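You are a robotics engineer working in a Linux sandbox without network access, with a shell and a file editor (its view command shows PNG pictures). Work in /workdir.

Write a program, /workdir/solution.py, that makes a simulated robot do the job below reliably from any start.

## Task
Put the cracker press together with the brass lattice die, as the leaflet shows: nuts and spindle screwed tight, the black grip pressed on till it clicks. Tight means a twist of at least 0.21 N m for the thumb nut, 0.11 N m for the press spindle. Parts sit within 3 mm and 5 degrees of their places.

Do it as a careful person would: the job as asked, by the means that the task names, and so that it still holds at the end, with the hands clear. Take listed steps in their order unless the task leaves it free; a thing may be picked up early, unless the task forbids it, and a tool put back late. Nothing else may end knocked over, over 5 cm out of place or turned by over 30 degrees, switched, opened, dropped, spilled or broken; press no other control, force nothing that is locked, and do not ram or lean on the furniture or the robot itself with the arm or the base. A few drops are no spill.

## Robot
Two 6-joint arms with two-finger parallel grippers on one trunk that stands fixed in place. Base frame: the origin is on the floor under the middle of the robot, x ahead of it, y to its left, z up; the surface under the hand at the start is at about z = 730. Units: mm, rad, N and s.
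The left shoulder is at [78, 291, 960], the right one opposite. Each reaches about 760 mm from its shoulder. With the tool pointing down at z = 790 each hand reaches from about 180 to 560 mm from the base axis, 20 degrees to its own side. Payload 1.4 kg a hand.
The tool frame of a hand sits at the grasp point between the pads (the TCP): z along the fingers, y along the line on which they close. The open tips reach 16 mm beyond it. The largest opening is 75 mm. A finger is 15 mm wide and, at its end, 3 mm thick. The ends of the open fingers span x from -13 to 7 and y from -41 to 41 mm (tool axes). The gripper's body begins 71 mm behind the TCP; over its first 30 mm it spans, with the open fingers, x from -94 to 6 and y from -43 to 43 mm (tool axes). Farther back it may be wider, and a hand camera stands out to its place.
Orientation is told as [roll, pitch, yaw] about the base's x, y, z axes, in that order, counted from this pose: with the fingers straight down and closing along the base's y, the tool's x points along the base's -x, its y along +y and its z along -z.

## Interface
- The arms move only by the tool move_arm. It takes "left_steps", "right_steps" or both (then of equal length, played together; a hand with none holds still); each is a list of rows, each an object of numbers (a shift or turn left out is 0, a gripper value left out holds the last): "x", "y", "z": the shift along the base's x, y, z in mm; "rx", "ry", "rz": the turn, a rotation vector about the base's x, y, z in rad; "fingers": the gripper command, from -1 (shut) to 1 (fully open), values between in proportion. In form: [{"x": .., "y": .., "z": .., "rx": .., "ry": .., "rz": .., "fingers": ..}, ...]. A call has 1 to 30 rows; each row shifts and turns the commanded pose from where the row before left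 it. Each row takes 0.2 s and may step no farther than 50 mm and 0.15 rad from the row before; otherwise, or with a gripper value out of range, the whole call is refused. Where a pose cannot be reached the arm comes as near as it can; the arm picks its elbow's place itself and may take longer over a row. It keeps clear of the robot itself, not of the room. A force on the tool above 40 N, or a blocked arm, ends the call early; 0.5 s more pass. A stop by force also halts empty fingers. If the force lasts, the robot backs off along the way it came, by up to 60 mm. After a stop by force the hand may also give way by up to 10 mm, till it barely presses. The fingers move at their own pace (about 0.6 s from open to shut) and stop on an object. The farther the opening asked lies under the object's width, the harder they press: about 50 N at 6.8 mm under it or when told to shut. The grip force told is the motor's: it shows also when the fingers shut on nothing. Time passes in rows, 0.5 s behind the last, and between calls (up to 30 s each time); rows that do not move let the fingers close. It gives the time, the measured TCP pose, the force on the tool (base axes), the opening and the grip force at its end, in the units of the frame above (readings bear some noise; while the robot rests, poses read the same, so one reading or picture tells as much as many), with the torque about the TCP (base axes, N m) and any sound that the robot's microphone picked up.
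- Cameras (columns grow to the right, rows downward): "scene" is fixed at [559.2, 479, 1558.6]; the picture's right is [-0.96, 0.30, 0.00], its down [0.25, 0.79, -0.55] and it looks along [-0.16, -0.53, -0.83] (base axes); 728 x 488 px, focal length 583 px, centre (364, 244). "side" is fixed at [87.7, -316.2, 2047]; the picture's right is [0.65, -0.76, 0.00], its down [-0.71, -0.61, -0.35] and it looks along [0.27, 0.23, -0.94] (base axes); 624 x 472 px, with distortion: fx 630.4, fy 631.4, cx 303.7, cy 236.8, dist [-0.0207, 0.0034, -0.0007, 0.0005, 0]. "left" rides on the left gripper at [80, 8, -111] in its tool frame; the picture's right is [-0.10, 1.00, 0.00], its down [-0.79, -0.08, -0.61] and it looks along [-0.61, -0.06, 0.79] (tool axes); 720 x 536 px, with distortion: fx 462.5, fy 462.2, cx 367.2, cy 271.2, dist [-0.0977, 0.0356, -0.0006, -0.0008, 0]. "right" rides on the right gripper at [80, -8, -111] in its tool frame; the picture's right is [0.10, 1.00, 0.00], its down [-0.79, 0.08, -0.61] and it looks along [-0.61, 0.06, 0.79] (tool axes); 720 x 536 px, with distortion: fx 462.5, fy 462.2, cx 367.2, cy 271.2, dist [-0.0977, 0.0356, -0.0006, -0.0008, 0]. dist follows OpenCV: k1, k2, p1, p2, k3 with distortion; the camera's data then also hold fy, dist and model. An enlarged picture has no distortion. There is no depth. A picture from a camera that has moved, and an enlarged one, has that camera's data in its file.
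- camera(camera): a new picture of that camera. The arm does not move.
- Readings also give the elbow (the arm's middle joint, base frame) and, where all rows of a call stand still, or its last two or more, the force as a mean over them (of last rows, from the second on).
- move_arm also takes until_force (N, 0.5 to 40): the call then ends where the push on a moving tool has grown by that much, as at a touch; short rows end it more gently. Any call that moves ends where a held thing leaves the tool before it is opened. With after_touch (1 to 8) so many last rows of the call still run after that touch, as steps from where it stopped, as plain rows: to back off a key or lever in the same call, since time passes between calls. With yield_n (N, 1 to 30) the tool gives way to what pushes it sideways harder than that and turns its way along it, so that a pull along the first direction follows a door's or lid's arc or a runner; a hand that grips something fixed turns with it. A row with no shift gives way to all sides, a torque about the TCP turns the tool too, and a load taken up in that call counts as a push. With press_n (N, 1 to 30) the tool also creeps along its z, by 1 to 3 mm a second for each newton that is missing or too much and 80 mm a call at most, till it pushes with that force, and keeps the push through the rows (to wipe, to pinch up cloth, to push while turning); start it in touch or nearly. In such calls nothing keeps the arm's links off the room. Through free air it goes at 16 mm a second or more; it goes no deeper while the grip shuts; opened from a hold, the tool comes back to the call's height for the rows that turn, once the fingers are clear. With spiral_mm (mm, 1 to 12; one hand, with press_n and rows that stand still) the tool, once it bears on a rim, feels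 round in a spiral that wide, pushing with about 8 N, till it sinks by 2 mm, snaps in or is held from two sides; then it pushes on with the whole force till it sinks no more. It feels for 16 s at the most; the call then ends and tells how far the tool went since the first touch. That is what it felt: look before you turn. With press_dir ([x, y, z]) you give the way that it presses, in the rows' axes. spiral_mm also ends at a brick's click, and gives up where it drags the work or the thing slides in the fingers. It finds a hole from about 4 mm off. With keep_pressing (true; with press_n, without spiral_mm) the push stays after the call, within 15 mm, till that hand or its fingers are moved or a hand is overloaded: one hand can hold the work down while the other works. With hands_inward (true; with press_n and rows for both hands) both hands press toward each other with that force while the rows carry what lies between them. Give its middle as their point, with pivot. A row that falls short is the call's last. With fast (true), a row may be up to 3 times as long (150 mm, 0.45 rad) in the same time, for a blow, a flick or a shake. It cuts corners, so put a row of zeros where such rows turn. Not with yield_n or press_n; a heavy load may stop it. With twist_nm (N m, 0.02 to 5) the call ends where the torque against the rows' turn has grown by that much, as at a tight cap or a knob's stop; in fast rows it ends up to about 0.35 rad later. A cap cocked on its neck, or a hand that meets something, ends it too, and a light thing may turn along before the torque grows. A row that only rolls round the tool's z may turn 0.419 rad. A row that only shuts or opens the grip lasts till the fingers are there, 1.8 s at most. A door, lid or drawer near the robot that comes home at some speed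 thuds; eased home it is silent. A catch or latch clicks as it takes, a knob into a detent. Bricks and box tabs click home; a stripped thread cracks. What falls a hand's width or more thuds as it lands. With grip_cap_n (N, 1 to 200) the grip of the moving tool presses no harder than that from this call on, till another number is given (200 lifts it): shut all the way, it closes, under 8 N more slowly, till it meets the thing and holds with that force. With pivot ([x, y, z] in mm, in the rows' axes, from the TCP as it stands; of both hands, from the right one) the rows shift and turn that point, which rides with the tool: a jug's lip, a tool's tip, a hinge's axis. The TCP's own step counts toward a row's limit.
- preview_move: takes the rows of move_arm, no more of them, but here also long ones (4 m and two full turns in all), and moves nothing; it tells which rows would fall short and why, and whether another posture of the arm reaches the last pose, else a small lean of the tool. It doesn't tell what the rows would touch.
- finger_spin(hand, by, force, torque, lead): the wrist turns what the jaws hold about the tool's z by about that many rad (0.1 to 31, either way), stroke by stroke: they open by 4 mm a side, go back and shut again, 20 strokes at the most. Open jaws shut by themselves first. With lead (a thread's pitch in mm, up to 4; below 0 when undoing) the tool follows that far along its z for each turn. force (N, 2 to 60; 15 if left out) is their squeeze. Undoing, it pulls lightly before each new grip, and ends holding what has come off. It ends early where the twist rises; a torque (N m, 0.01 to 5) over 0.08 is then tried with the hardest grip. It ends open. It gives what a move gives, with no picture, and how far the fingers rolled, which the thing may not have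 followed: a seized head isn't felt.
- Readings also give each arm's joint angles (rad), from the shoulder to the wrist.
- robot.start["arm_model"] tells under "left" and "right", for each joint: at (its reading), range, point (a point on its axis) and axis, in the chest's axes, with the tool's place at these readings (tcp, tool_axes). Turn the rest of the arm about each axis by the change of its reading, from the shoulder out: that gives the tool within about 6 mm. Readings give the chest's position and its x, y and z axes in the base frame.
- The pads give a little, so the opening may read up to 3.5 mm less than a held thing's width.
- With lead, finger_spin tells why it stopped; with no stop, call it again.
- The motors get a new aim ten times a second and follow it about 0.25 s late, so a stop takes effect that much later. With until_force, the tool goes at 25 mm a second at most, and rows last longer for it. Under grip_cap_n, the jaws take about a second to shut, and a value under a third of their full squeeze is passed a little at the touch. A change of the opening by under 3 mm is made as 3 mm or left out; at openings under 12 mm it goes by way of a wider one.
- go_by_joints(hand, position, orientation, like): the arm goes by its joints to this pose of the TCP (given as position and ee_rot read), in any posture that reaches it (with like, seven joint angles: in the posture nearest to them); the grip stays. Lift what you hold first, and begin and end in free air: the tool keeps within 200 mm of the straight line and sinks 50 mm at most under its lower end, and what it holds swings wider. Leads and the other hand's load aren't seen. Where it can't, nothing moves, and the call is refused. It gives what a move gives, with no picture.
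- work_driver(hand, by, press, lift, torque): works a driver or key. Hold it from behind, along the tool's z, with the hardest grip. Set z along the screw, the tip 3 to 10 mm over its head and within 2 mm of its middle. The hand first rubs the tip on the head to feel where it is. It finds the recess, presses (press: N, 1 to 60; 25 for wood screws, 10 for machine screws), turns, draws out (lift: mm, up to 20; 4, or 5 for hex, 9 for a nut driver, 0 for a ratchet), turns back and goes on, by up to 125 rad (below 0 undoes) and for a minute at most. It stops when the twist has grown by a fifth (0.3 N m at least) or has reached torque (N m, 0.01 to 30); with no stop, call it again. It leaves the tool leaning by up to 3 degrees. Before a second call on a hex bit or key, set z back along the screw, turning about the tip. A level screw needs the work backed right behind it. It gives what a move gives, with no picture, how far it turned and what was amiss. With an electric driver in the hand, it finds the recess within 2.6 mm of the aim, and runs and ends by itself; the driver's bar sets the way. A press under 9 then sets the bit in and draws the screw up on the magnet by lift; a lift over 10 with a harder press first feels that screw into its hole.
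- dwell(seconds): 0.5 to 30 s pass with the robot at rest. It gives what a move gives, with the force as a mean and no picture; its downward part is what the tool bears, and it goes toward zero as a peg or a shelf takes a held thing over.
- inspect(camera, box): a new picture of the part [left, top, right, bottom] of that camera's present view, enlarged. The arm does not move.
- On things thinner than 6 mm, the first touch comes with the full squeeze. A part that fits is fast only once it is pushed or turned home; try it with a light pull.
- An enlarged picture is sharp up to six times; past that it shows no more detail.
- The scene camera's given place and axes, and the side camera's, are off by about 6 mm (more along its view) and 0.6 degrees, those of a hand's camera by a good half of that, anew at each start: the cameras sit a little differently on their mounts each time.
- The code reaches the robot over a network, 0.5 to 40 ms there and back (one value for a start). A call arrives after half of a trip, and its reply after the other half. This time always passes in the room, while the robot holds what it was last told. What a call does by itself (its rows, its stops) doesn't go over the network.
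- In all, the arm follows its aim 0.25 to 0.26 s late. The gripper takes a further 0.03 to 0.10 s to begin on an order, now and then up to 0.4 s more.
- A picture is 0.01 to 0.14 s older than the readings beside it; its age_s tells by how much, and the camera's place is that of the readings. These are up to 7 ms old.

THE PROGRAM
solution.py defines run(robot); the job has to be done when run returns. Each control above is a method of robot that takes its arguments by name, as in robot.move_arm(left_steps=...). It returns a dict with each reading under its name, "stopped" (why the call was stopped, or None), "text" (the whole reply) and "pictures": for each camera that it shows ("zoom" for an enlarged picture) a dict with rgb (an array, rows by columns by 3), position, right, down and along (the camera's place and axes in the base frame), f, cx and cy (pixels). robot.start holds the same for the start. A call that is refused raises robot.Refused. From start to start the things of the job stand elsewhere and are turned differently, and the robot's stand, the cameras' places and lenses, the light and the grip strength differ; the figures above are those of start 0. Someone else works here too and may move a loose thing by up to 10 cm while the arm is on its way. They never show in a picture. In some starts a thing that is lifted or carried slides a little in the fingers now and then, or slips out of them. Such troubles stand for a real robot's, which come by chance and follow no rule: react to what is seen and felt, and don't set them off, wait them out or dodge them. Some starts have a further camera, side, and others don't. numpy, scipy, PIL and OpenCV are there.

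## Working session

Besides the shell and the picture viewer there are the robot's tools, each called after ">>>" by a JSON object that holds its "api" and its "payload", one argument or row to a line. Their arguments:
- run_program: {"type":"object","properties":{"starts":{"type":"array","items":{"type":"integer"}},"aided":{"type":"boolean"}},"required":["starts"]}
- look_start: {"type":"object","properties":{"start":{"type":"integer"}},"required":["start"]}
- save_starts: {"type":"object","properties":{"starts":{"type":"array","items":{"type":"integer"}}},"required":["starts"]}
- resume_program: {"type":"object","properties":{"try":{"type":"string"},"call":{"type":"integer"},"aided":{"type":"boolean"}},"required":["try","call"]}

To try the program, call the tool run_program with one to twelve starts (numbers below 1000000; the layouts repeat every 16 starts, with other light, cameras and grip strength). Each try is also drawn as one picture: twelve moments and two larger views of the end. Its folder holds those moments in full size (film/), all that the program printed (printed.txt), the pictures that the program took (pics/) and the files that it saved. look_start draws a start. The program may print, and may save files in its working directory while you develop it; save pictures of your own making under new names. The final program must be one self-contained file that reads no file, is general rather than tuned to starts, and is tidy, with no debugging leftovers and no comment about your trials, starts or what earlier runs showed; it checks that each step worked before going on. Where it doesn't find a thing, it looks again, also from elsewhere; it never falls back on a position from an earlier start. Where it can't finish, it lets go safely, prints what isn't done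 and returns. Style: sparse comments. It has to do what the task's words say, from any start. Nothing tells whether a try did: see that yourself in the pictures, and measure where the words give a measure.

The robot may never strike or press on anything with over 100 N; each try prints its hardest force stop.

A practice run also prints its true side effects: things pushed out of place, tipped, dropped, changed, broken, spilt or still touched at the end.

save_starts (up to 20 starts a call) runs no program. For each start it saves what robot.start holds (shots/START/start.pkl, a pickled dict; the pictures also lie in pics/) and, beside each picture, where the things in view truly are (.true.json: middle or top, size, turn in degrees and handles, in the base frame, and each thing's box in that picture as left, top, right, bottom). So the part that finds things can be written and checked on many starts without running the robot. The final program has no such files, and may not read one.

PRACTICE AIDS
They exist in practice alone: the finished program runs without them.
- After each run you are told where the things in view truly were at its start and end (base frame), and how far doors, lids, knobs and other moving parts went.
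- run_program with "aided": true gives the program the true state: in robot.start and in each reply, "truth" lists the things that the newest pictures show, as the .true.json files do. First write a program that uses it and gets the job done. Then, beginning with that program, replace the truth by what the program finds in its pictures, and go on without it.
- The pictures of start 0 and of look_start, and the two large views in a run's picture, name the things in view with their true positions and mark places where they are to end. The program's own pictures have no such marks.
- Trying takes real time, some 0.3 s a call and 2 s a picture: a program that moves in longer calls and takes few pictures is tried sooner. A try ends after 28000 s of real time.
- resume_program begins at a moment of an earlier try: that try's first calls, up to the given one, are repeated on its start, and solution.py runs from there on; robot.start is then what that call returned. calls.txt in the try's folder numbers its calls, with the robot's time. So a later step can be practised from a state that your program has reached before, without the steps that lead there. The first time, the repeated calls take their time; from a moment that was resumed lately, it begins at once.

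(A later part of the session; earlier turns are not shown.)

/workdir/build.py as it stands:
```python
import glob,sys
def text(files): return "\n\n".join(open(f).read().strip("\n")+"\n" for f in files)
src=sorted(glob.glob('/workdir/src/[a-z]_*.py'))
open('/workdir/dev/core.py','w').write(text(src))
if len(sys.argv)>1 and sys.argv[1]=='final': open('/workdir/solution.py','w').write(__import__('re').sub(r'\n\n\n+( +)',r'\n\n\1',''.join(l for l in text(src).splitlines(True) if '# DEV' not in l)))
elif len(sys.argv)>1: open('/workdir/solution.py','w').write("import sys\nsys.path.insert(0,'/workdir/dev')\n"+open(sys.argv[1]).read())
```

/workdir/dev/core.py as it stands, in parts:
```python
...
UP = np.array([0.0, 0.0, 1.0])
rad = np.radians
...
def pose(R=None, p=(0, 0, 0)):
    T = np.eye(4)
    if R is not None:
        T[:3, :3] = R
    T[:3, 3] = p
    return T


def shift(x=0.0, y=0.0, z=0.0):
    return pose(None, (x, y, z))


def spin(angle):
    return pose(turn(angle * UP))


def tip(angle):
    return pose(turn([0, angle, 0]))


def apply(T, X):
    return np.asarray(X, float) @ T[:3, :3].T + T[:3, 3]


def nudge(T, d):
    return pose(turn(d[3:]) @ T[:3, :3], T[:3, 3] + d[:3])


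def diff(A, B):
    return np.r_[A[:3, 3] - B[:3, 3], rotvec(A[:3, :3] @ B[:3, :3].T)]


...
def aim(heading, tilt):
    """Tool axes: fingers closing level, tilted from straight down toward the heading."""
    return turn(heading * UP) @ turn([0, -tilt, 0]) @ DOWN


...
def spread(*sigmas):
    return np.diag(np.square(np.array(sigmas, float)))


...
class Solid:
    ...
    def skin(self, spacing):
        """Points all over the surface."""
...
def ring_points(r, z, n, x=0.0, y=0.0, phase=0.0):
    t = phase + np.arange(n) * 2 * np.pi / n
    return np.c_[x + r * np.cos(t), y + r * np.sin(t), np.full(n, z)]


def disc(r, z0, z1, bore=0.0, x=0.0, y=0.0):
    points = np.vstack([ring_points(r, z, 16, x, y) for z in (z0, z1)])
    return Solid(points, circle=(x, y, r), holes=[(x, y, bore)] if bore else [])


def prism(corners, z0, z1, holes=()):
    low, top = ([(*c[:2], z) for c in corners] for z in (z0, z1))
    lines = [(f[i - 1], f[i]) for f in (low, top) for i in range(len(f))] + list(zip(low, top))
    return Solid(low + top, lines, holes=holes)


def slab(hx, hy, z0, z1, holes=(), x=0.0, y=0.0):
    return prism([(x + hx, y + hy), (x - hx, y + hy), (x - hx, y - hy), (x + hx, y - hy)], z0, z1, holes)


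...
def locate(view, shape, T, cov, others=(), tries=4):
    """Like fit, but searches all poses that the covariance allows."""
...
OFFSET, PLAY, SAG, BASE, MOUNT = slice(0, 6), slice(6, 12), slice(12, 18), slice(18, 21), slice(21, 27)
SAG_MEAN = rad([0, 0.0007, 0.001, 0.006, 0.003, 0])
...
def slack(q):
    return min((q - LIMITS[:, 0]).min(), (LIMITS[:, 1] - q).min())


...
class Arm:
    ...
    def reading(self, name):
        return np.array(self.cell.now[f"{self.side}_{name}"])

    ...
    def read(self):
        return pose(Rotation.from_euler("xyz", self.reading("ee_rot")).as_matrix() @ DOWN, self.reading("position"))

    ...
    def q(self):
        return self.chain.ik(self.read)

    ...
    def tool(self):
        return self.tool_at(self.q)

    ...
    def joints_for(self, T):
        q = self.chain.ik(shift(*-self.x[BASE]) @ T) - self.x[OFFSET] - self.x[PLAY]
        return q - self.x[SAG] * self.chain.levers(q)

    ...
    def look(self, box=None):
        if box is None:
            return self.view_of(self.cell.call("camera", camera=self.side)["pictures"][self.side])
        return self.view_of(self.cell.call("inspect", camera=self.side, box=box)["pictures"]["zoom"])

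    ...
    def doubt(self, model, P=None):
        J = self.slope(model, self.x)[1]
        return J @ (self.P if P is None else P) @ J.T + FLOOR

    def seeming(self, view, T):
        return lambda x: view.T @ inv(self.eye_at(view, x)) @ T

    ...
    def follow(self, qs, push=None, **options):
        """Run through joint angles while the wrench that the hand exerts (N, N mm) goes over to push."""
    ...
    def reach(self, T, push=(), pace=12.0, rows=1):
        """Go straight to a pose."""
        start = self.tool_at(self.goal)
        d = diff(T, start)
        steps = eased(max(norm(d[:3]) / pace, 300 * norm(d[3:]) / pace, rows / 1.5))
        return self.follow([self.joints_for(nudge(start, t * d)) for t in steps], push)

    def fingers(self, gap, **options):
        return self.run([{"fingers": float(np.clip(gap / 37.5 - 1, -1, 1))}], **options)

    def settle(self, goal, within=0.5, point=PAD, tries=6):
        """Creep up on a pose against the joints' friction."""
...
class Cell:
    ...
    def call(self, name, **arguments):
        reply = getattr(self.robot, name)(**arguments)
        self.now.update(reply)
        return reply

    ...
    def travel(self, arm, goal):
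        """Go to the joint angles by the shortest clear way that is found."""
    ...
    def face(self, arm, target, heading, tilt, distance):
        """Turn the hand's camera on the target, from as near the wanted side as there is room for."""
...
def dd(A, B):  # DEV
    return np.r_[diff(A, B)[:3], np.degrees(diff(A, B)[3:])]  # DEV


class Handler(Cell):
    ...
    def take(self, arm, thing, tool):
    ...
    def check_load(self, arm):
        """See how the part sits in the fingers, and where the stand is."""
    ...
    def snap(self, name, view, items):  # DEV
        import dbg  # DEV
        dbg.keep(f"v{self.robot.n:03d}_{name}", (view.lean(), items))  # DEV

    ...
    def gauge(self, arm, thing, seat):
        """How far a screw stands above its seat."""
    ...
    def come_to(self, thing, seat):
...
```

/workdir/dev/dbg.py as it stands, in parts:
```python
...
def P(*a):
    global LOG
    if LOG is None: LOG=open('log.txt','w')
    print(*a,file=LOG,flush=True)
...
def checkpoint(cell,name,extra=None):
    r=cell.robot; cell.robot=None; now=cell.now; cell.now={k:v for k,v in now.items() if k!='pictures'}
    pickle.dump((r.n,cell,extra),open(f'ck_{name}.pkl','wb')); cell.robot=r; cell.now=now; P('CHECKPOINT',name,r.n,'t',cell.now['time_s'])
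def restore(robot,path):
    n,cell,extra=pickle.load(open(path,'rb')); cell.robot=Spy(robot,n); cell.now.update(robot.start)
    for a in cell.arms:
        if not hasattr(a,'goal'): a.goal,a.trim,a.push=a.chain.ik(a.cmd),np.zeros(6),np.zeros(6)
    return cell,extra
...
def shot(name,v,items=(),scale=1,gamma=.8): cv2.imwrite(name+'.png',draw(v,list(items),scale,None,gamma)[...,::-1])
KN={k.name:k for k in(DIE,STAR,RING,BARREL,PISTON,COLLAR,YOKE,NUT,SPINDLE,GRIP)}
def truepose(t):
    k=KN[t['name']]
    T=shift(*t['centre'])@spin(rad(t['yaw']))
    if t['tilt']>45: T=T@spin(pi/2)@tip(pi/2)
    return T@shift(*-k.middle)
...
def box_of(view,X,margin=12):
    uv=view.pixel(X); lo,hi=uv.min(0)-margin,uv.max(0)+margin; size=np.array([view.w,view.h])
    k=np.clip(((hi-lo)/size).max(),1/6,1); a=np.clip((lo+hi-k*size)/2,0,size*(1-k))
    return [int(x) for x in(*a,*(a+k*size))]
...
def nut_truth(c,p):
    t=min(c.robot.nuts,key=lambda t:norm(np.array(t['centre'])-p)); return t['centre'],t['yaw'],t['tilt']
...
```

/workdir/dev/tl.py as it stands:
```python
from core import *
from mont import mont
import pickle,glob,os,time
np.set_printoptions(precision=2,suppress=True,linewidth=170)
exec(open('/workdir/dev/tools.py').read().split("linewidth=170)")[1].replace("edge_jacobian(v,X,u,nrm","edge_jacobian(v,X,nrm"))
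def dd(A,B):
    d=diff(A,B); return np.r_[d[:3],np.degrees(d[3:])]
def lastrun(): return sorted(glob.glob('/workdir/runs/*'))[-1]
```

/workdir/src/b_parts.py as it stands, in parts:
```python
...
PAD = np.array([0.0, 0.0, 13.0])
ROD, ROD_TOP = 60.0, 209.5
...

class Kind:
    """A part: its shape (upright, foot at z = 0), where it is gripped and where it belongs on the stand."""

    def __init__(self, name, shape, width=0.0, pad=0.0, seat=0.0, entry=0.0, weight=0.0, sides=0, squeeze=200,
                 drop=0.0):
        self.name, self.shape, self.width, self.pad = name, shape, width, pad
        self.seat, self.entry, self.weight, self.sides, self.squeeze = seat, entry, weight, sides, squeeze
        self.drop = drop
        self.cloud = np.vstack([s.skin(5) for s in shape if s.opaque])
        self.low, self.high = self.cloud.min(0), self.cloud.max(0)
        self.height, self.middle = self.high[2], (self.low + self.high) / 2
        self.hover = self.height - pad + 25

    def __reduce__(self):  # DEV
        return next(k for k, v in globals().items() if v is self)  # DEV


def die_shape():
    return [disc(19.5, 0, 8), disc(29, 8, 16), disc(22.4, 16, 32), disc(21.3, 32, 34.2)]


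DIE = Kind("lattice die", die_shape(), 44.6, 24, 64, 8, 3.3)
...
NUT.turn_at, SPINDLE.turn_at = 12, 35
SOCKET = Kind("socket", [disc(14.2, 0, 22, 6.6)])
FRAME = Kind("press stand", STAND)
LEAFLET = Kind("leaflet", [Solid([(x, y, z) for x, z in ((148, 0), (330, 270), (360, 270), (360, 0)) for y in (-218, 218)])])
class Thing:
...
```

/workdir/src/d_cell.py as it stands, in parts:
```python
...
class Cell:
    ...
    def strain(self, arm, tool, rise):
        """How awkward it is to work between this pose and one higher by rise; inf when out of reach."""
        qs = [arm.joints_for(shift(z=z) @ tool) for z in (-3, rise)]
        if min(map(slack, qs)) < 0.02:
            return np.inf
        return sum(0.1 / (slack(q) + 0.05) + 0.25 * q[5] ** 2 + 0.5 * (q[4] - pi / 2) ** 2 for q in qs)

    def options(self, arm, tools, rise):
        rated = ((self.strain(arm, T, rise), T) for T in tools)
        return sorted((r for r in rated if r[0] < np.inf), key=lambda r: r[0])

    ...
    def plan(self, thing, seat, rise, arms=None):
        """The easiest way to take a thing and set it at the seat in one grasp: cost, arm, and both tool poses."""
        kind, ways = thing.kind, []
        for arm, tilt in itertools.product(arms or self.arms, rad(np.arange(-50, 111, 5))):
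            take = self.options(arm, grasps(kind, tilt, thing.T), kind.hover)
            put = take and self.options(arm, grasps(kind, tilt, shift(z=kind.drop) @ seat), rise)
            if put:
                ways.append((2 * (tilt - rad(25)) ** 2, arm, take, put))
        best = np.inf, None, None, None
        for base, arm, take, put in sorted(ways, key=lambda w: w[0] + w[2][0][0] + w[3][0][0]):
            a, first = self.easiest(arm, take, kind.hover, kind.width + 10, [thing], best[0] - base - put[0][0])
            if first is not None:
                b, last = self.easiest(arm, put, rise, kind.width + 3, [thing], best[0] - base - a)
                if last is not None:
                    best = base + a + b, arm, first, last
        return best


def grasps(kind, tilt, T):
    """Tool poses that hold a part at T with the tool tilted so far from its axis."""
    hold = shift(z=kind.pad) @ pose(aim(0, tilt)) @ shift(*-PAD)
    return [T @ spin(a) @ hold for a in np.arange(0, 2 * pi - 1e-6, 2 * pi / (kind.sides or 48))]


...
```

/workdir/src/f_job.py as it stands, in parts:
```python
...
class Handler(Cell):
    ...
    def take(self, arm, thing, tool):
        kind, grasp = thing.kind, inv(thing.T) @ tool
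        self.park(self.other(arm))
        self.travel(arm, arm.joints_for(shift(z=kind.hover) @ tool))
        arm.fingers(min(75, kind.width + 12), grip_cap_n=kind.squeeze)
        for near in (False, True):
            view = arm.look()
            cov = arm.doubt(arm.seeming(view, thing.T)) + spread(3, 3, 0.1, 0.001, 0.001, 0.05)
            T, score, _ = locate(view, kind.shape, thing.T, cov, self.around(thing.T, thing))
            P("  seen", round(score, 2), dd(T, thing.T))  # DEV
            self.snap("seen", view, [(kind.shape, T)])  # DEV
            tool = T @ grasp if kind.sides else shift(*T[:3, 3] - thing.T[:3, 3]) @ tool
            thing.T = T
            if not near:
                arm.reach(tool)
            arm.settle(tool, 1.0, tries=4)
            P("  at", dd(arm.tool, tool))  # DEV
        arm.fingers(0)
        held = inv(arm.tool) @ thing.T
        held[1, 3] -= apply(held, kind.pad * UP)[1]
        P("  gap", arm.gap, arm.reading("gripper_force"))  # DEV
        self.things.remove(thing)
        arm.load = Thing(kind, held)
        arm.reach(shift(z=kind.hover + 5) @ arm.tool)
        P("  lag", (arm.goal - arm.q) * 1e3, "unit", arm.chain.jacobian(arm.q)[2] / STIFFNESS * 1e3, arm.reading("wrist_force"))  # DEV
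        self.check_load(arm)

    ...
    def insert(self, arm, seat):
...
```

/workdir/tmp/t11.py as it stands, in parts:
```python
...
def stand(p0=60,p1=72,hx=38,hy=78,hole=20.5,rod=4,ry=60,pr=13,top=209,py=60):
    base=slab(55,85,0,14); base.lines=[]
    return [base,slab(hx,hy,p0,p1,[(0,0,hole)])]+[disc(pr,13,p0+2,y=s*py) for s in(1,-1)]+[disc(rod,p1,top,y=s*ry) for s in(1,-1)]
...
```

```bash
cd /workdir && d=$(ls -d runs/* | tail -1); cat $d/log.txt
```

```text
  gauge 0.55 0.67 [-0.06 -0.12  0.53] 474.5
plan thumb nut right 1.1 30.000000000000004
  seen 0.73 [-4.1  -0.65 -1.11 -0.05  0.28  0.01]
  at [ 0.44  0.08  0.17  0.16 -0.16 -0.11]
  seen 0.65 [-0.23  0.3  -0.45 -0.05  0.04  0.06]
  at [ 0.67 -0.22  0.62  0.16 -0.16 -0.11]
  gap 28.6 50.5
  lag [-0.16  4.18 -4.55  7.8   0.53  1.85] unit [  0.    -3.6   -3.29 -10.22   0.18   0.04] [-0.5 -0.2 -5.6]
  load 0.56 0 [-0.62  0.8   0.17  0.19  0.83 -0.11] 28.6
  load 0.64 0.38 [-0.39  0.17  0.55 -0.03  0.3   0.02] 28.6
  load 0.66 0.54 [-0.21 -0.8   0.16 -0.01  0.05  0.01] 28.6
    err [-0.11  0.77 21.27  0.93 -0.33  0.  ] [-3.7 -2.5 -0.7]
  load 0.67 0.6 [-0.16  0.06  0.56  0.22  0.03 -0.14] 28.6
    err [ 1.12  2.46 21.36  0.39 -1.37 -0.1 ] [-2.5 -2.   0.6]
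  load 0.67 0.41 [-0.2   0.21  0.33  0.11 -0.08 -0.07] 28.6
  load 0.68 0.56 [-0.26 -0.07  0.38  0.03  0.46 -0.01] 28.6
    err [-2.05  2.73 20.78  0.62  0.14 -0.2 ] [1.6 2.8 4. ]
  load 0.83 0.7 [-0.82  0.63  0.9  -0.1   0.61  0.07] 28.6
    err [ 0.83  0.61  7.32 -0.68  0.62 -0.57] [-2.3 -2.2 -4.8]
  load 0.84 0.68 [-0.25 -0.26  0.82 -0.07  0.8   0.06] 28.6
    err [ 1.67  1.22  6.84 -0.36  0.43 -0.63] [2.4 0.3 0.4]
left [ 1.67  1.22  6.84  0.1   0.63 96.87] ([486.0, 35.0, 945.0], 97.0, 0)
CHECKPOINT nut2on 359 t 532.1
sweep right 31 42.00000000000001
  gauge 0.64 0.37 [-0.02  0.29  8.73] 537.8
  gauge 0.76 0.56 [-0.47 -0.05  8.21] 539.2
0 ([486.0, 35.0, 945.0], 97.0, 0)
    stroke 27.5 51.1 [-0.19  0.04  0.07] [-1.27 -0.72  4.07 -0.4  -0.38  0.15] None
  gauge 0.69 0.62 [-0.29 -0.04  7.8 ] 549.4
1 ([486.0, 35.0, 945.0], -23.0, 0)
    stroke 28.6 50.9 [-0.13 -0.01  0.05] [ 1.28 -1.12  3.25 -0.31 -0.5  -0.12] None
  gauge 0.72 0.58 [-0.34 -0.14  7.33] 559.4
2 ([486.0, 35.0, 944.0], -142.0, 0)
    stroke 28.6 51.2 [ 0.02 -0.09  0.09] [-0.12 -0.65  2.16 -0.44 -0.39 -0.08] None
  gauge 0.71 0.59 [-0.27 -0.    7.01] 569.3
3 ([486.0, 35.0, 944.0], 97.0, 0)
    stroke 27.5 51.2 [-0.03 -0.06  0.08] [-0.21 -0.88  1.92 -0.34 -0.05 -0.17] None
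  gauge 0.73 0.61 [-0.48 -0.04  6.67] 579.2
4 ([486.0, 35.0, 944.0], -23.0, 0)
    stroke 28.6 51.2 [0.04 0.26 0.11] [-0.13 -0.6   1.32 -0.23 -0.03 -0.2 ] None
  gauge 0.72 0.59 [-0.2  -0.07  6.21] 589.3
5 ([486.0, 35.0, 943.0], -143.0, 0)
    stroke 28.6 50.9 [-0.05  0.    0.1 ] [-0.65 -0.51  1.66 -0.24  0.1  -0.05] None
  gauge 0.71 0.56 [-0.19 -0.02  5.78] 599.2
6 ([486.0, 35.0, 943.0], 96.0, 0)
    stroke 27.7 51.2 [ 0.04 -0.05  0.12] [-0.33 -0.8   1.25 -0.06  0.27 -0.16] None
  gauge 0.72 0.59 [-0.12  0.02  5.42] 609.7
7 ([486.0, 35.0, 942.0], -24.0, 0)
    stroke 28.8 51.1 [ 0.35 -0.12  0.11] [-1.32 -0.33  1.46 -0.11  0.36 -0.06] None
  gauge 0.72 0.69 [-0.29 -0.11  4.94] 619.7
8 ([486.0, 35.0, 942.0], -144.0, 0)
    stroke 28.4 50.7 [0.03 0.12 0.06] [-1.19 -0.56  1.83 -0.41 -0.07  0.06] None
  gauge 0.7 0.61 [-0.15  0.02  4.61] 629.7
9 ([486.0, 35.0, 942.0], 95.0, 0)
    stroke 27.7 50.1 [0.05 0.02 0.07] [-1.22 -0.65  1.    0.19  0.23  0.14] None
  gauge 0.71 0.65 [-0.23  0.07  4.18] 641.0
10 ([486.0, 35.0, 941.0], -25.0, 0)
    stroke 28.8 51.1 [ 0.16 -0.06  0.09] [-1.78 -0.53  1.86  0.07  0.54  0.06] None
  gauge 0.69 0.63 [-0.21  0.05  3.79] 651.4
11 ([486.0, 35.0, 941.0], -144.0, 0)
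    stroke 28.4 50.7 [ 0.26 -0.09  0.09] [-0.82 -0.61  0.77  0.05  0.43 -0.06] None
  gauge 0.68 0.62 [-0.26  0.03  3.37] 661.7
12 ([486.0, 35.0, 940.0], 95.0, 0)
    stroke 27.9 51.2 [ 0.13 -0.13  0.07] [-0.73 -0.91  0.23  0.1   0.53 -0.18] None
  gauge 0.71 0.62 [-0.32 -0.01  3.12] 672.0
13 ([486.0, 35.0, 940.0], -25.0, 0)
    stroke 28.8 50.7 [ 0.07 -0.02  0.07] [-0.88 -1.26  0.89  0.19  0.51  0.3 ] None
  gauge 0.77 0.67 [-0.43 -0.04  2.56] 682.5
14 ([486.0, 35.0, 939.0], -145.0, 0)
    stroke 28.4 50.9 [0.09 0.01 0.04] [-1.63 -0.37 -1.14  0.14  0.64 -0.01] None
  gauge 0.77 0.56 [-0.49 -0.01  2.1 ] 692.5
15 ([486.0, 35.0, 939.0], 93.0, 0)
    stroke 27.9 50.7 [0.18 0.11 0.09] [-1.68 -0.52  1.46  0.12  0.42  0.41] None
  gauge 0.76 0.65 [-0.5  -0.03  1.82] 702.6
16 ([486.0, 35.0, 939.0], -25.0, 0)
    stroke 28.8 51.2 [ 0.14 -0.18  0.11] [-0.94 -1.7   0.16  0.29  0.76 -0.13] None
  gauge 0.77 0.58 [-0.36  0.01  1.28] 712.6
17 ([486.0, 35.0, 938.0], -145.0, 0)
    stroke 28.4 50.6 [ 0.    0.2  -0.03] [-1.57 -0.51  2.37  0.15  0.25  0.15] None
  gauge 0.8 0.6 [-0.46 -0.07  0.85] 724.1
18 ([486.0, 35.0, 938.0], 94.0, 0)
    stroke 27.9 51.4 [-0.17  0.01  0.09] [-1.65 -0.96 -0.9  -0.49  0.45  0.74] None
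  gauge 0.84 0.76 [0.29 0.19 0.55] 734.2
19 ([486.0, 35.0, 937.0], -21.0, 0)
CHECKPOINT nut2low 459 t 734.2
    stroke 29.2 9.2 [ 0.14 -0.05  0.01] [ 0.31 -1.63 -0.47 -0.22  0.32  0.43] None
  gauge 0.82 0.71 [0.32 0.21 0.37] 745.6
12 ([486.0, 35.0, 937.0], -98.0, 1) ([485.0, -85.0, 939.0], 44.0, 0) ([485.0, -25.0, 925.0], -90.0, 1)
    stroke 29.5 13.0 [-0.02  0.04  0.16] [-0.6  -0.83 -0.11 -0.5   0.33  0.96] None
  gauge 0.82 0.72 [0.38 0.16 0.3 ] 757.3
12 ([486.0, 35.0, 937.0], -115.0, 1) ([485.0, -85.0, 939.0], 59.0, 0) ([485.0, -24.0, 925.0], -90.0, 1)
    stroke 29.3 13.0 [ 0.21 -0.02  0.27] [ 0.51 -1.78 -0.05 -0.26  0.61  0.77] None
  gauge 0.8 0.66 [0.12 0.14 0.18] 768.0
12 ([486.0, 35.0, 937.0], -149.0, 1) ([485.0, -85.0, 939.0], 86.0, 0) ([485.0, -24.0, 925.0], -90.0, 1)
    stroke 29.3 8.3 [0.03 0.04 0.1 ] [ 2.05 -1.57  0.25 -0.19 -0.06  0.58] None
  gauge 0.75 0.78 [0.12 0.25 0.13] 780.1
12 ([486.0, 35.0, 937.0], -177.0, 1) ([485.0, -85.0, 940.0], 116.0, 0) ([485.0, -24.0, 925.0], -90.0, 1)
    stroke 29.3 13.2 [-0.1   0.    0.04] [ 0.94 -2.24  0.71 -0.53  0.17  0.87] None
  gauge 0.75 0.73 [0.11 0.24 0.21] 790.9
12 ([486.0, 35.0, 937.0], -177.0, 1) ([485.0, -85.0, 940.0], 120.0, 0) ([485.0, -24.0, 925.0], -90.0, 1)
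   STOP 486 move_arm stopped in row 8 (right hand): the held thing left the tool; the commanded pose is now the measured one
```

```bash
cd /workdir && cat > tmp/e1.py <<'E'
from dbg import *
def run(robot):
    c,(s1,s2,i1,i2,side,tools)=restore(robot,'/workdir/runs/023_start2/ck_nut2low.pkl'); a=c.arms[side=='right']
    n1,n2=c.things[i1],c.things[i2]
    def state(): 
        y=c.robot.truth['press yoke']
        return [nut_truth(c,s[:3,3])[1] for s in(s1,s2)],[nut_truth(c,s[:3,3])[0][2] for s in(s1,s2)],y['centre'],y['tilt'],y['yaw']
    def steps(a,tools,f):
        qs=[a.joints_for(T) for T in tools]
        a.fingers(0,grip_cap_n=f); P('grip',f,a.gap,a.reading('gripper_force'),state())
        for i in range(1,len(qs)-3,5):
            try: a.follow(qs[i:i+5])
            except Trouble: pass
            c.call('camera',camera='scene')
            P('  ',state(),a.reading('torque'),np.round(dd(a.tool,tools[min(i+4,len(qs)-1)]),1),a.gap,c.now.get('sound'))
        a.fingers(43); a.follow(qs[:-3:-1]+qs[-4:0:-2]+qs[:1],np.zeros(6)); c.call('camera',camera='scene'); P('back',state())
    P(c.robot.truth['press yoke'],c.robot.nuts)
    for f in(25,25,200,200):
        steps(a,tools,f); c.gauge(a,n2,s2)
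    a.reach(shift(z=25)@a.tool)
    a,tools=c.come_to(n1,s1)
    for f in(25,200,200):
        h=c.gauge(a,n1,s1); steps(a,[shift(z=h)@T for T in tools],f)
    c.gauge(a,n1,s1)
    a.reach(shift(z=25)@a.tool)
E
python3 build.py tmp/e1.py
```

```text
(no output)
```

>>> {"api": "resume_program", "payload": {
  "try": "023_start2",
  "call": 459,
  "aided": true
}}

```text
start 2: the program ran to its end; ended at 854 s after 126 calls; force stops 0; side effects: none; picture: runs/024_start2/film.png
truly, at the start (base frame, mm): lattice die middle [465.0, 222.0, 759.0], turned 168.0 degrees; sealing ring middle [384.0, 89.0, 746.0], turned 100.0 degrees; press barrel middle [579.0, 178.0, 782.0], turned 55.0 degrees; piston middle [485.0, 111.0, 767.0], turned -19.0 degrees; barrel collar middle [582.0, 267.0, 749.0], turned 6.0 degrees; press yoke middle [355.0, -35.0, 748.0], turned -90.0 degrees; thumb nut middle [367.0, -286.0, 749.0], turned 60.0 degrees; thumb nut middle [605.0, -114.0, 749.0], turned -8.0 degrees; press spindle middle [540.0, -278.0, 756.0], turned -15.0 degrees; hand grip middle [441.0, -156.0, 757.0], turned -12.0 degrees; star die middle [350.0, 215.0, 759.0], turned -90.0 degrees; press stand middle [485.0, -25.0, 847.0], turned -90.0 degrees; orange t-shirt middle [560.0, -478.0, 752.0], its own corners (two of the hem, then the upper outer ends) [[583.0, -529.0, 733.0], [554.0, -474.0, 732.0], [622.0, -446.0, 731.0], [445.0, -522.0, 731.0]], the middle of its top edge [525.0, -433.0, 732.0], 22% lying open; plywood work board middle [570.0, -25.0, 747.0], turned -90.0 degrees; folded teal t-shirt middle [443.0, -777.0, 761.0], turned -89.0 degrees; folded teal t-shirt middle [454.0, -784.0, 740.0], turned -91.0 degrees
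truly, at the end (base frame, mm): lattice die middle [484.0, -24.0, 823.0], turned 171.0 degrees; sealing ring middle [485.0, -24.0, 826.0], turned 133.0 degrees; press barrel middle [484.0, -24.0, 870.0], turned 7.0 degrees; barrel collar middle [484.0, -25.0, 912.0], turned -38.0 degrees; press yoke middle [485.0, -24.0, 925.0], turned -91.0 degrees; thumb nut middle [486.0, 35.0, 937.0], turned -175.0 degrees; thumb nut middle [485.0, -85.0, 939.0], turned -41.0 degrees; press spindle middle [541.0, -275.0, 756.0], turned 74.0 degrees; hand grip middle [441.0, -156.0, 757.0], turned -12.0 degrees; press stand middle [485.0, -25.0, 847.0], turned -91.0 degrees; plywood work board middle [570.0, -25.0, 747.0], turned -90.0 degrees; leaflet middle [734.0, -25.0, 875.0], turned -90.0 degrees; star die middle [350.0, 215.0, 759.0], turned -90.0 degrees; orange t-shirt middle [560.0, -478.0, 752.0], its own corners (two of the hem, then the upper outer ends) [[583.0, -529.0, 733.0], [554.0, -474.0, 732.0], [622.0, -446.0, 731.0], [445.0, -522.0, 731.0]], the middle of its top edge [525.0, -433.0, 732.0], 22% lying open
```

```bash
cd /workdir && d=$(ls -d runs/* | tail -1); cat $d/log.txt
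```

```text
{'name': 'press yoke', 'centre': [485.0, -25.0, 925.0], 'size': [152.0, 30.0, 12.0], 'yaw': -90.0, 'tilt': 1, 'foot_top_z': [918.0, 932.0]} [{'name': 'thumb nut', 'centre': [486.0, 35.0, 937.0], 'size': [30.0, 29.0, 14.0], 'yaw': -21.0, 'tilt': 0, 'foot_top_z': [930.0, 944.0]}, {'name': 'thumb nut', 'centre': [485.0, -85.0, 939.0], 'size': [30.0, 29.0, 14.0], 'yaw': 22.0, 'tilt': 0, 'foot_top_z': [932.0, 946.0]}]
grip 25 29.0 22.3 ([22.0, -21.0], [939.0, 937.0], [485.0, -25.0, 925.0], 1, -90.0)
   ([22.0, -30.0], [939.0, 937.0], [485.0, -25.0, 925.0], 1, -90.0) [-0.06  0.02  0.25] [-0.9 -3.8  1.   0.3 -0.   0.9] 27.9 None
   ([22.0, -47.0], [939.0, 937.0], [485.0, -24.0, 925.0], 1, -90.0) [-0.19 -0.04  0.29] [-2.2 -3.8  0.7 -0.4  0.1  1.7] 28.1 None
   ([23.0, -54.0], [939.0, 937.0], [485.0, -24.0, 925.0], 1, -90.0) [-0.04 -0.02  0.31] [-1.5 -2.   0.5 -0.6 -0.1  1.7] 29.0 None
   ([23.0, -55.0], [939.0, 937.0], [485.0, -24.0, 925.0], 1, -90.0) [-0.07  0.04  0.18] [-2.6 -1.9  1.  -0.3  0.4  1.1] 28.1 None
   ([23.0, -58.0], [939.0, 937.0], [485.0, -24.0, 925.0], 1, -90.0) [ 0.14 -0.03  0.38] [-1.8 -1.   0.8 -0.5  0.1  1.8] 29.0 None
   ([23.0, -59.0], [939.0, 937.0], [485.0, -24.0, 925.0], 1, -90.0) [ 0.07 -0.04  0.21] [ 1.5 -1.9  1.5 -0.1 -0.2  0.7] 28.1 None
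back ([23.0, -59.0], [939.0, 937.0], [485.0, -24.0, 925.0], 1, -90.0)
  gauge 0.81 0.72 [0.45 0.19 0.47] 750.0
grip 25 29.2 23.6 ([23.0, -59.0], [939.0, 937.0], [485.0, -24.0, 925.0], 1, -90.0)
   ([24.0, -61.0], [939.0, 937.0], [485.0, -24.0, 925.0], 1, -90.0) [-0.07 -0.09  0.27] [-0.7 -4.5 -0.1 -0.  -0.3  1.5] 28.4 None
   ([24.0, -64.0], [939.0, 937.0], [485.0, -24.0, 925.0], 1, -90.0) [-0.1   0.14  0.28] [-0.4 -1.1 -0.2  0.1 -0.4  1.1] 29.2 None
   ([25.0, -66.0], [939.0, 937.0], [485.0, -24.0, 925.0], 1, -90.0) [ 0.07 -0.03  0.42] [ 0.9  0.4 -0.4  0.  -0.9  1.9] 28.3 None
   ([25.0, -68.0], [939.0, 937.0], [485.0, -24.0, 925.0], 1, -90.0) [-0.06  0.06  0.19] [-0.2 -0.9  0.1 -0.1 -0.2  1.3] 29.2 None
   ([25.0, -69.0], [939.0, 937.0], [485.0, -24.0, 925.0], 1, -90.0) [0.01 0.03 0.36] [ 1.8 -0.8  0.1 -0.1 -0.5  1.7] 28.3 None
   ([26.0, -71.0], [939.0, 937.0], [485.0, -24.0, 925.0], 1, -90.0) [-0.05  0.05  0.12] [-0.3 -1.   1.2 -0.3  0.3  0.9] 29.0 None
back ([27.0, -70.0], [939.0, 937.0], [485.0, -24.0, 925.0], 1, -90.0)
  gauge 0.83 0.66 [0.32 0.18 0.45] 766.5
grip 200 28.8 50.7 ([28.0, -70.0], [939.0, 937.0], [485.0, -24.0, 925.0], 1, -90.0)
   ([28.0, -72.0], [939.0, 937.0], [485.0, -24.0, 925.0], 1, -90.0) [-0.1   0.15  0.17] [ 1.4  1.   0.5  1.  -0.6  1.2] 28.4 None
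   ([29.0, -79.0], [939.0, 937.0], [485.0, -24.0, 925.0], 1, -90.0) [-0.19  0.1   0.62] [ 2.   2.7  0.   0.6 -1.4  3.4] 28.1 None
   ([29.0, -83.0], [939.0, 937.0], [485.0, -24.0, 925.0], 1, -90.0) [-0.12  0.01  0.29] [ 2.4  1.3 -0.3  0.1 -0.9  2.7] 28.8 None
   ([29.0, -86.0], [939.0, 937.0], [485.0, -24.0, 925.0], 1, -90.0) [-0.23  0.26  0.74] [ 2.5  0.5  0.1 -0.3 -0.7  3.4] 27.7 None
   ([30.0, -89.0], [939.0, 937.0], [485.0, -24.0, 925.0], 1, -90.0) [-0.04 -0.03  0.4 ] [ 0.5 -1.9  0.4 -0.5  0.2  2.1] 29.0 None
   ([30.0, -91.0], [939.0, 937.0], [485.0, -24.0, 925.0], 1, -90.0) [0.03 0.07 0.51] [ 2.  -1.2  0.8 -0.9  0.2  2.1] 27.7 None
back ([32.0, -90.0], [939.0, 937.0], [485.0, -24.0, 925.0], 1, -90.0)
  gauge 0.84 0.63 [0.27 0.11 0.4 ] 781.8
grip 200 28.4 51.3 ([32.0, -90.0], [939.0, 937.0], [485.0, -24.0, 925.0], 1, -90.0)
   ([30.0, -98.0], [939.0, 937.0], [485.0, -24.0, 925.0], 1, -90.0) [-0.19 -0.08  0.27] [-0.1 -2.  -0.2  0.4 -0.4  1.7] 28.1 None
   ([30.0, -118.0], [939.0, 937.0], [485.0, -25.0, 925.0], 1, -90.0) [-0.19 -0.01  0.28] [-0.9 -1.6 -0.3 -0.1 -0.1  1.7] 28.3 None
   ([35.0, -138.0], [939.0, 937.0], [485.0, -25.0, 925.0], 1, -90.0) [ 0.19 -0.2   0.18] [-1.4 -1.7 -1.3 -0.1  0.   1.2] 28.1 None
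   ([40.0, -158.0], [939.0, 937.0], [485.0, -25.0, 925.0], 1, -90.0) [-0.25  0.23  0.21] [-2.1 -1.6 -1.1 -0.2  0.2  1.6] 28.1 None
   ([42.0, -178.0], [939.0, 937.0], [485.0, -25.0, 925.0], 1, -90.0) [ 0.41 -0.24  0.29] [-2.2 -0.6 -0.8 -0.3  0.4  1.3] 28.1 None
   ([42.0, 180.0], [939.0, 937.0], [485.0, -25.0, 925.0], 1, -90.0) [0.07 0.   0.46] [-0.3 -1.2 -0.3 -0.3  0.6  1.9] 29.0 None
back ([44.0, -180.0], [939.0, 937.0], [485.0, -24.0, 925.0], 1, -90.0)
  gauge 0.83 0.69 [0.21 0.23 0.29] 797.2
sweep right 33 57.00000000000001
  gauge 0.67 0.55 [-0.16 -0.04  0.27] 802.1
  gauge 0.62 0.5 [-0.35 -0.06  0.21] 803.6
grip 25 30.1 24.1 ([45.0, -180.0], [939.0, 937.0], [485.0, -24.0, 925.0], 1, -90.0)
   ([44.0, -179.0], [939.0, 937.0], [485.0, -24.0, 925.0], 1, -90.0) [0.06 0.01 0.09] [-0.3 -4.2 -0.9  0.2  0.2  0.1] 28.3 None
   ([25.0, -179.0], [939.0, 937.0], [485.0, -24.0, 925.0], 1, -90.0) [ 0.03 -0.06  0.11] [-2.1 -3.6 -1.7  0.1  0.4  0.7] 28.1 None
   ([7.0, -177.0], [939.0, 937.0], [485.0, -24.0, 925.0], 1, -90.0) [-0.23 -0.02  0.15] [-3.2 -3.5 -1.7 -0.2  0.7  1.2] 28.1 None
   ([-13.0, -175.0], [939.0, 937.0], [485.0, -24.0, 925.0], 1, -91.0) [ 0.19 -0.11  0.2 ] [-4.3 -2.3 -1.6 -0.2  0.7  1.1] 28.1 None
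   ([-15.0, -175.0], [939.0, 937.0], [485.0, -24.0, 925.0], 1, -91.0) [-0.05  0.1   0.18] [-0.8 -1.6 -1.6 -0.7  0.3  1. ] 29.3 None
   ([-16.0, -175.0], [939.0, 937.0], [485.0, -24.0, 925.0], 1, -91.0) [ 0.1  -0.05  0.32] [ 1.4 -2.1 -0.3 -0.4  0.2  1. ] 28.3 None
back ([-15.0, -175.0], [939.0, 937.0], [485.0, -24.0, 925.0], 1, -91.0)
  gauge 0.61 0.53 [-0.15 -0.1  -0.19] 820.5
grip 200 28.4 50.7 ([-14.0, -175.0], [939.0, 937.0], [485.0, -24.0, 925.0], 1, -90.0)
   ([-17.0, -175.0], [939.0, 937.0], [485.0, -24.0, 925.0], 1, -91.0) [-0.19 -0.04  0.43] [ 0.2 -2.5  1.   0.5 -0.6  1.2] 28.4 None
   ([-20.0, -175.0], [939.0, 937.0], [485.0, -24.0, 925.0], 1, -91.0) [ 0.03 -0.16  0.  ] [ 0.7 -0.7  0.4  0.5 -0.5  1.2] 28.6 None
   ([-23.0, -175.0], [939.0, 937.0], [485.0, -24.0, 925.0], 1, -91.0) [-0.15  0.1   0.49] [ 1.6  1.3 -0.2  0.1 -1.2  2.4] 28.3 None
   ([-25.0, -175.0], [939.0, 937.0], [485.0, -24.0, 925.0], 1, -91.0) [-0.18  0.01  0.22] [ 1.6 -0.2 -0.1 -0.3 -0.5  1.9] 28.6 None
   ([-28.0, -175.0], [939.0, 937.0], [485.0, -24.0, 925.0], 1, -91.0) [-0.07  0.03  0.63] [ 1.  -0.2 -0.3 -0.7 -0.   2.5] 28.1 None
   ([-30.0, -175.0], [939.0, 937.0], [485.0, -24.0, 925.0], 1, -91.0) [-0.12  0.11  0.34] [ 0.7 -0.5  1.  -0.5  0.5  1.3] 28.8 None
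back ([-30.0, -175.0], [939.0, 937.0], [485.0, -24.0, 925.0], 1, -91.0)
  gauge 0.5 0.6 [-0.47 -0.09 -0.36] 836.2
grip 200 28.6 51.1 ([-30.0, -175.0], [939.0, 937.0], [485.0, -24.0, 925.0], 1, -91.0)
   ([-31.0, -175.0], [939.0, 937.0], [485.0, -24.0, 925.0], 1, -91.0) [0.02 0.04 0.14] [-0.6 -1.6  1.2  0.8 -0.1  0.3] 28.1 None
   ([-34.0, -175.0], [939.0, 937.0], [485.0, -24.0, 925.0], 1, -91.0) [-0.11  0.05  0.51] [-0.8 -2.1 -0.   0.4 -0.6  2.2] 28.6 None
   ([-35.0, -175.0], [939.0, 937.0], [485.0, -24.0, 925.0], 1, -91.0) [-0.11  0.01  0.22] [ 1.1  0.5 -0.2  0.1 -0.4  1.4] 28.3 None
   ([-38.0, -175.0], [939.0, 937.0], [485.0, -24.0, 925.0], 1, -91.0) [-0.19  0.    0.47] [ 1.2  0.  -0.3 -0.3 -0.5  2.6] 28.6 None
   ([-38.0, -175.0], [939.0, 937.0], [485.0, -24.0, 925.0], 1, -91.0) [-0.24 -0.15  0.07] [ 1.5 -1.   0.1 -0.4 -0.1  1. ] 28.1 None
   ([-41.0, -175.0], [939.0, 937.0], [485.0, -24.0, 925.0], 1, -91.0) [-0.04  0.14  0.43] [-0.5 -0.8  0.8 -0.6  0.8  2. ] 28.6 None
back ([-41.0, -175.0], [939.0, 937.0], [485.0, -24.0, 925.0], 1, -91.0)
  gauge 0.52 0.58 [-0.07  0.02 -0.58] 851.9
```

```bash
cd /workdir && python3 - <<'E'
p='src/b_parts.py'; s=open(p).read()
old=s[s.index("class Kind:"):s.index("def die_shape")]
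new='''class Kind:
    """A part: its shape (upright, foot at z = 0), how it is gripped and where it belongs on the stand."""

    width = pad = seat = entry = weight = drop = sides = 0
    squeeze, depth, tilt = 200, PAD[2], rad(25)

    def __init__(self, name, shape, **facts):
        self.name, self.shape = name, shape
        self.__dict__.update(facts)
        self.cloud = np.vstack([s.skin(5) for s in shape if s.opaque])
        self.low, self.high = self.cloud.min(0), self.cloud.max(0)
        self.height, self.middle = self.high[2], (self.low + self.high) / 2
        self.hover = min(self.height - self.pad, 20) + 25

    def __reduce__(self):  # DEV
        return next(k for k, v in globals().items() if v is self)  # DEV


'''
s=s.replace(old,new)
old=s[s.index("DIE = "):s.index("SOCKET = ")]
new='''DIE = Kind("lattice die", die_shape(), width=44.6, pad=24, seat=64, entry=8, weight=3.3)
STAR = Kind("star die", die_shape())
RING = Kind("sealing ring", [disc(29, 0, 8, 23.2)], width=58, pad=6.2, seat=80, entry=18, squeeze=4)
BARREL = Kind("barrel", [disc(27, 0, 80, 23)], width=54, pad=60, seat=88, entry=10, weight=3.0)
PISTON = Kind("piston", [disc(22, 0, 26), disc(9, 26, 50)], width=18, pad=44, seat=98, entry=70, weight=0.7, drop=21)
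COLLAR = Kind("collar", [disc(22.3, 0, 6, 12), disc(29, 6, 15, 12)], width=58, pad=11.5, seat=162, entry=6, weight=0.8)
YOKE = Kind("yoke", [slab(76, 15, 0, 12, [(ROD, 0, 4.75), (-ROD, 0, 4.75), (0, 0, 6.8)])],
            width=30, pad=6.5, seat=177, entry=32.5, weight=4.0, sides=2)
NUT = Kind("thumb nut", [disc(9, 0, 3, 4.2), disc(14.8, 3, 14, 4.2)],
           width=29.4, pad=8.5, seat=189, entry=20.5, weight=0.7, drop=7.3, turn_at=12, pitch=1.25)
SPINDLE = Kind("spindle", [disc(5.9, 0, 21), disc(14, 21, 42), disc(6, 42, 58)],
               width=28, pad=31.5, seat=168, entry=21, weight=1.2, depth=8, tilt=rad(65), turn_at=35, pitch=3)
GRIP = Kind("grip", [disc(12.6, 0, 15), prism(ring_points(28, 0, 6), 15, 29.5)],
            width=48.5, pad=20, seat=210, entry=16, sides=6)
'''
s=s.replace(old,new)
open(p,'w').write(s)
p='src/d_cell.py'; s=open(p).read()
s=s.replace("take = self.options(arm, grasps(kind, tilt, thing.T), kind.hover)","take = self.options(arm, [T for T in grasps(kind, tilt, thing.T) if abs(T[2, 1]) < 0.14], kind.hover)")
s=s.replace("2 * (tilt - rad(25)) ** 2","2 * (tilt - kind.tilt) ** 2").replace("@ pose(aim(0, tilt)) @ shift(*-PAD)","@ pose(aim(0, tilt)) @ shift(z=-kind.depth)")
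s=s.replace("sum(0.1 / (slack(q) + 0.05) + 0.25 * q[5] ** 2 + 0.5 * (q[4] - pi / 2) ** 2 for q in qs)","20 * tool[2, 1] ** 2 + sum(0.1 / (slack(q) + 0.05) + 0.25 * q[5] ** 2 + 0.5 * (q[4] - pi / 2) ** 2 for q in qs)")
open(p,'w').write(s)
p='src/f_job.py'; s=open(p).read()
s=s.replace("            tool = T @ grasp if kind.sides else shift(*T[:3, 3] - thing.T[:3, 3]) @ tool\n            thing.T = T\n","            tool, thing.T = T @ grasp, T\n")
s=s.replace('''        held = inv(arm.tool) @ thing.T
        held[1, 3] -= apply(held, kind.pad * UP)[1]
''','''        pad = shift(z=kind.pad)
        off = diff(inv(arm.tool) @ thing.T @ pad, inv(grasp) @ pad)
        held = nudge(inv(grasp) @ pad, off * (1, 0, 1, 0, 1, 0)) @ inv(pad)
''')
open(p,'w').write(s)
p='dev/dbg.py'; s=open(p).read()
s=s.replace("KN={k.name:k for k in(DIE,STAR,RING,BARREL,PISTON,COLLAR,YOKE,NUT,SPINDLE,GRIP)}","KN=dict(zip('lattice die,star die,sealing ring,press barrel,piston,barrel collar,press yoke,thumb nut,press spindle,hand grip'.split(','),(DIE,STAR,RING,BARREL,PISTON,COLLAR,YOKE,NUT,SPINDLE,GRIP)))")
open(p,'w').write(s)
E
python3 build.py; cat > tmp/t19.py <<'E'
import sys
sys.path.insert(0,'dev')
from dbg import *
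import json
n,c,_=pickle.load(open('runs/019_start2/ck_yoke.pkl','rb'))
for a in c.arms: a.x[:]=0; a.x[SAG]=SAG_MEAN
for s in range(16):
    st=pickle.load(open(f'shots/{s}/start.pkl','rb'))
    tr={}
    for f in glob.glob(f'shots/{s}/pics/*.true.json'):
        j=json.load(open(f)); j=j if isinstance(j,list) else j.get('things',j)
        for t in j: tr[t['name']]=t
    t=tr['star die']['centre']; S=shift(t[0]+135,t[1]-240,742); sp=tr['press spindle']
    base=[Thing(FRAME,S),Thing(LEAFLET,S),Thing(SOCKET,S@shift(82,-151)),Thing(YOKE,S@shift(z=177)@spin(pi/2)),Thing(BARREL,S@shift(z=88))]+[Thing(NUT,S@shift(0,y,189)) for y in(60,-60)]+[Thing(KN[k],truepose(tr[k])) for k in('star die','hand grip')]
    out=[]
    for yaw in range(-180,180,30):
        th=Thing(SPINDLE,shift(*sp['centre'])@spin(rad(yaw))@tip(pi/2)@shift(*-SPINDLE.middle)); c.things=base+[th]
        cost,a,A,B=c.plan(th,S@shift(z=168+7),30)
        out.append(f"{a.side[0]}{np.degrees(acos(-B[2,2]))*np.sign(B[2,0]*-1):4.0f}/{cost:4.1f}" if a else "    -     ")
    print(s,np.round(S[:2,3]),sp['centre'][:2],sp['yaw'],'|'.join(out),flush=True)
E
time python3 tmp/t19.py
```

```text
0 [485. -75.] [598.0, -206.0] -47.0 r -45/22.4|r -40/11.1|r -50/16.8|    -     |    -     |    -     |    -     |    -     |    -     |    -     |    -     |    -     
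1 [485.  25.] [404.0, -225.0] 158.0 r -45/11.3|r -45/11.3|r -45/11.9|r  65/ 2.0|r  70/ 1.3|r  75/ 1.1|r  75/ 1.1|r  75/ 1.1|r  80/ 1.3|r  70/ 1.4|r  65/ 2.2|l -45/11.3
2 [485. -25.] [540.0, -278.0] -15.0 r -45/11.0|r -45/11.2|r  55/ 4.6|r  70/ 2.0|r  80/ 1.9|r  90/ 2.1|r  95/ 3.1|r  90/ 2.1|r  80/ 2.0|r  85/ 2.2|r  70/ 3.8|r -40/11.7
3 [485.  25.] [410.0, -134.0] -112.0 r -45/11.3|l  70/ 3.0|r -45/11.5|r  65/ 2.7|r  65/ 1.6|r  75/ 1.3|r  80/ 1.2|r  90/ 2.0|    -     |r  90/ 2.7|r  65/ 1.8|r  55/ 3.9
4 [485. -75.] [571.0, -148.0] -118.0     -     |    -     |r -40/13.6|r  65/ 3.4|    -     |    -     |    -     |    -     |    -     |    -     |    -     |    -     
5 [485. -25.] [409.0, -143.0] -5.0 r -45/11.4|r -45/11.2|r -45/11.6|r  65/ 2.7|r  70/ 1.5|r  70/ 1.4|r  85/ 2.4|    -     |    -     |r  85/ 3.4|r  65/ 2.3|r  55/ 4.2
6 [485.  25.] [409.0, -213.0] -171.0 r -45/11.3|r -45/11.3|r -45/11.8|r  65/ 2.0|r  70/ 1.3|r  75/ 1.2|r  80/ 1.1|r  80/ 1.1|r  85/ 1.4|r  70/ 1.4|r  65/ 2.1|l -45/11.3
7 [535. -75.] [523.0, -264.0] -131.0 r -40/11.5|r -40/12.1|r -40/13.1|r  85/ 2.5|r  90/ 2.3|r  90/ 1.9|r  90/ 1.6|r  90/ 1.7|r  90/ 3.0|    -     |r  90/ 4.9|r -40/12.0
8 [485. -25.] [537.0, -262.0] -59.0 r -40/11.1|r -45/11.2|r -45/12.8|r  70/ 2.0|r  80/ 1.9|r  90/ 2.1|r  95/ 3.1|r  90/ 2.1|r  80/ 1.9|r  85/ 2.3|r  80/ 4.1|r -40/12.1
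9 [485. -75.] [478.0, -361.0] 171.0 r -45/12.0|r -40/11.6|r  65/ 2.6|r  70/ 1.6|r  80/ 1.5|r  85/ 1.4|r  85/ 1.3|r  85/ 1.4|r  80/ 2.3|r  85/ 3.5|r -45/12.1|r -45/12.1
10 [485. -75.] [307.0, -147.0] 86.0 l  60/ 3.7|l  70/ 2.2|l  90/ 2.5|r  60/ 2.8|r  65/ 1.6|r  70/ 1.1|r  85/ 1.2|r  85/ 1.1|r  70/ 0.9|r  70/ 1.1|r  65/ 1.5|r  60/ 2.5
11 [485.  25.] [506.0, -278.0] -145.0 r -45/11.0|r -45/11.2|r  60/ 4.2|r  65/ 1.8|r  80/ 1.7|r  85/ 1.6|r  90/ 1.6|r  85/ 1.6|r  80/ 1.7|r  70/ 1.7|r  65/ 3.1|r -45/11.3
12 [ 535. -125.] [385.0, -258.0] 82.0 r -45/13.5|r -40/13.6|r  55/ 3.7|r  65/ 1.8|r  70/ 1.2|r  75/ 1.0|r  75/ 0.9|r  90/ 1.5|r  80/ 1.2|r  70/ 1.4|r  65/ 2.4|r -40/13.7
13 [ 485. -125.] [529.0, -369.0] 137.0 r -45/11.8|r -40/12.2|r  65/ 2.8|r  75/ 2.0|r  85/ 1.9|r  90/ 2.1|r  90/ 2.3|r  85/ 2.0|r  75/ 1.9|r  85/ 2.6|r -40/12.7|r -40/11.8
14 [485. -25.] [552.0, -323.0] -51.0 r -45/11.0|r -45/11.3|r  65/ 3.4|r  70/ 2.1|r  85/ 2.1|r  90/ 2.7|r  95/ 3.4|r  90/ 2.4|r  80/ 2.1|r  85/ 2.4|r  70/ 5.9|r -45/11.2
15 [485. -25.] [331.0, -140.0] 17.0 l  60/ 4.6|l  70/ 2.2|l  90/ 2.6|r  60/ 2.8|r  65/ 1.6|r  70/ 1.1|r  85/ 1.5|r  90/ 1.8|r  75/ 1.0|r  70/ 1.1|r  65/ 1.5|r  60/ 2.7
real	0m29.236s
user	0m29.224s
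sys	0m0.073s
```

```bash
cd /workdir && cat > tmp/e1.py <<'E'
from dbg import *
def run(robot):
    c,_=restore(robot,'/workdir/runs/019_start2/ck_yoke.pkl'); c.__class__=Handler
    k=SPINDLE; a=c.arms[1]
    t=next(t for t in c.things if t.kind is k); t.T=truepose(c.robot.truth['press spindle']); a.fingers(75)
    c.face(a,t.middle,0,rad(10),190); v=a.look(); z=a.look(box_of(v,apply(t.T,k.cloud),25)); res=[]
    for yaw in(0,pi/2,pi,-pi/2):
        T=shift(*t.middle)@spin(yaw)@shift(*-t.middle)@t.T
        T,s,_=locate(z,k.shape,T,a.doubt(a.seeming(z,T))+spread(3,3,.1,.001,.001,.05)); res.append((s,T)); P(yaw,s)
    t.T=max(res,key=lambda r:r[0])[1]; c.snap('zoom',z,[(k.shape,t.T)]); P(t.T)
    seat=c.stand@shift(z=k.seat)
    cost,a,A,B=c.plan(t,shift(z=7)@seat,k.entry+10); P('plan',k.name,a.side,round(cost,1),np.degrees(acos(-B[2,2])),B[:3,:3])
    seat=shift(z=-7)@B@inv(A)@t.T
    c.take(a,t,A)
    def at(z,x=0.,y=0.,yaw=0.): return shift(x,y,z)@seat@spin(yaw)@inv(a.load.T)
    def see(tag):
        c.check_load(a); P(tag,dd(a.tool@a.load.T,seat),c.robot.truth['press spindle'],a.reading('wrist_force'),a.reading('torque'))
    c.travel(a,a.joints_for(at(k.entry+20))); see('hover')
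    v=a.look(); z=a.look(box_of(v,apply(a.tool@a.load.T,k.cloud),15)); c.snap('zoom',z,[(k.shape,a.tool@a.load.T)])
    a.reach(at(k.entry+5),pace=6); a.settle(at(k.entry+5),.8,tries=5); see('near')
    a.reach(at(k.entry-6),-1.*UP,rows=5); see('on')
    z=k.entry-6
    t=np.arange(1,31)/30; r,an=7*np.minimum(t/.88,(1-t)/.12),8*pi*t
    a.follow([a.joints_for(at(z,x,y)) for x,y in zip(r*np.cos(an),r*np.sin(an))]); see('circled')
    a.reach(at(3),-1.5*UP,pace=4); see('down')
    a.follow([a.joints_for(at(3,x,y)) for x,y in zip(r*np.cos(an),r*np.sin(an))]); see('circled')
    checkpoint(c,'spindle',(seat,a.side))
E
python3 build.py tmp/e1.py
```

```text
(no output)
```

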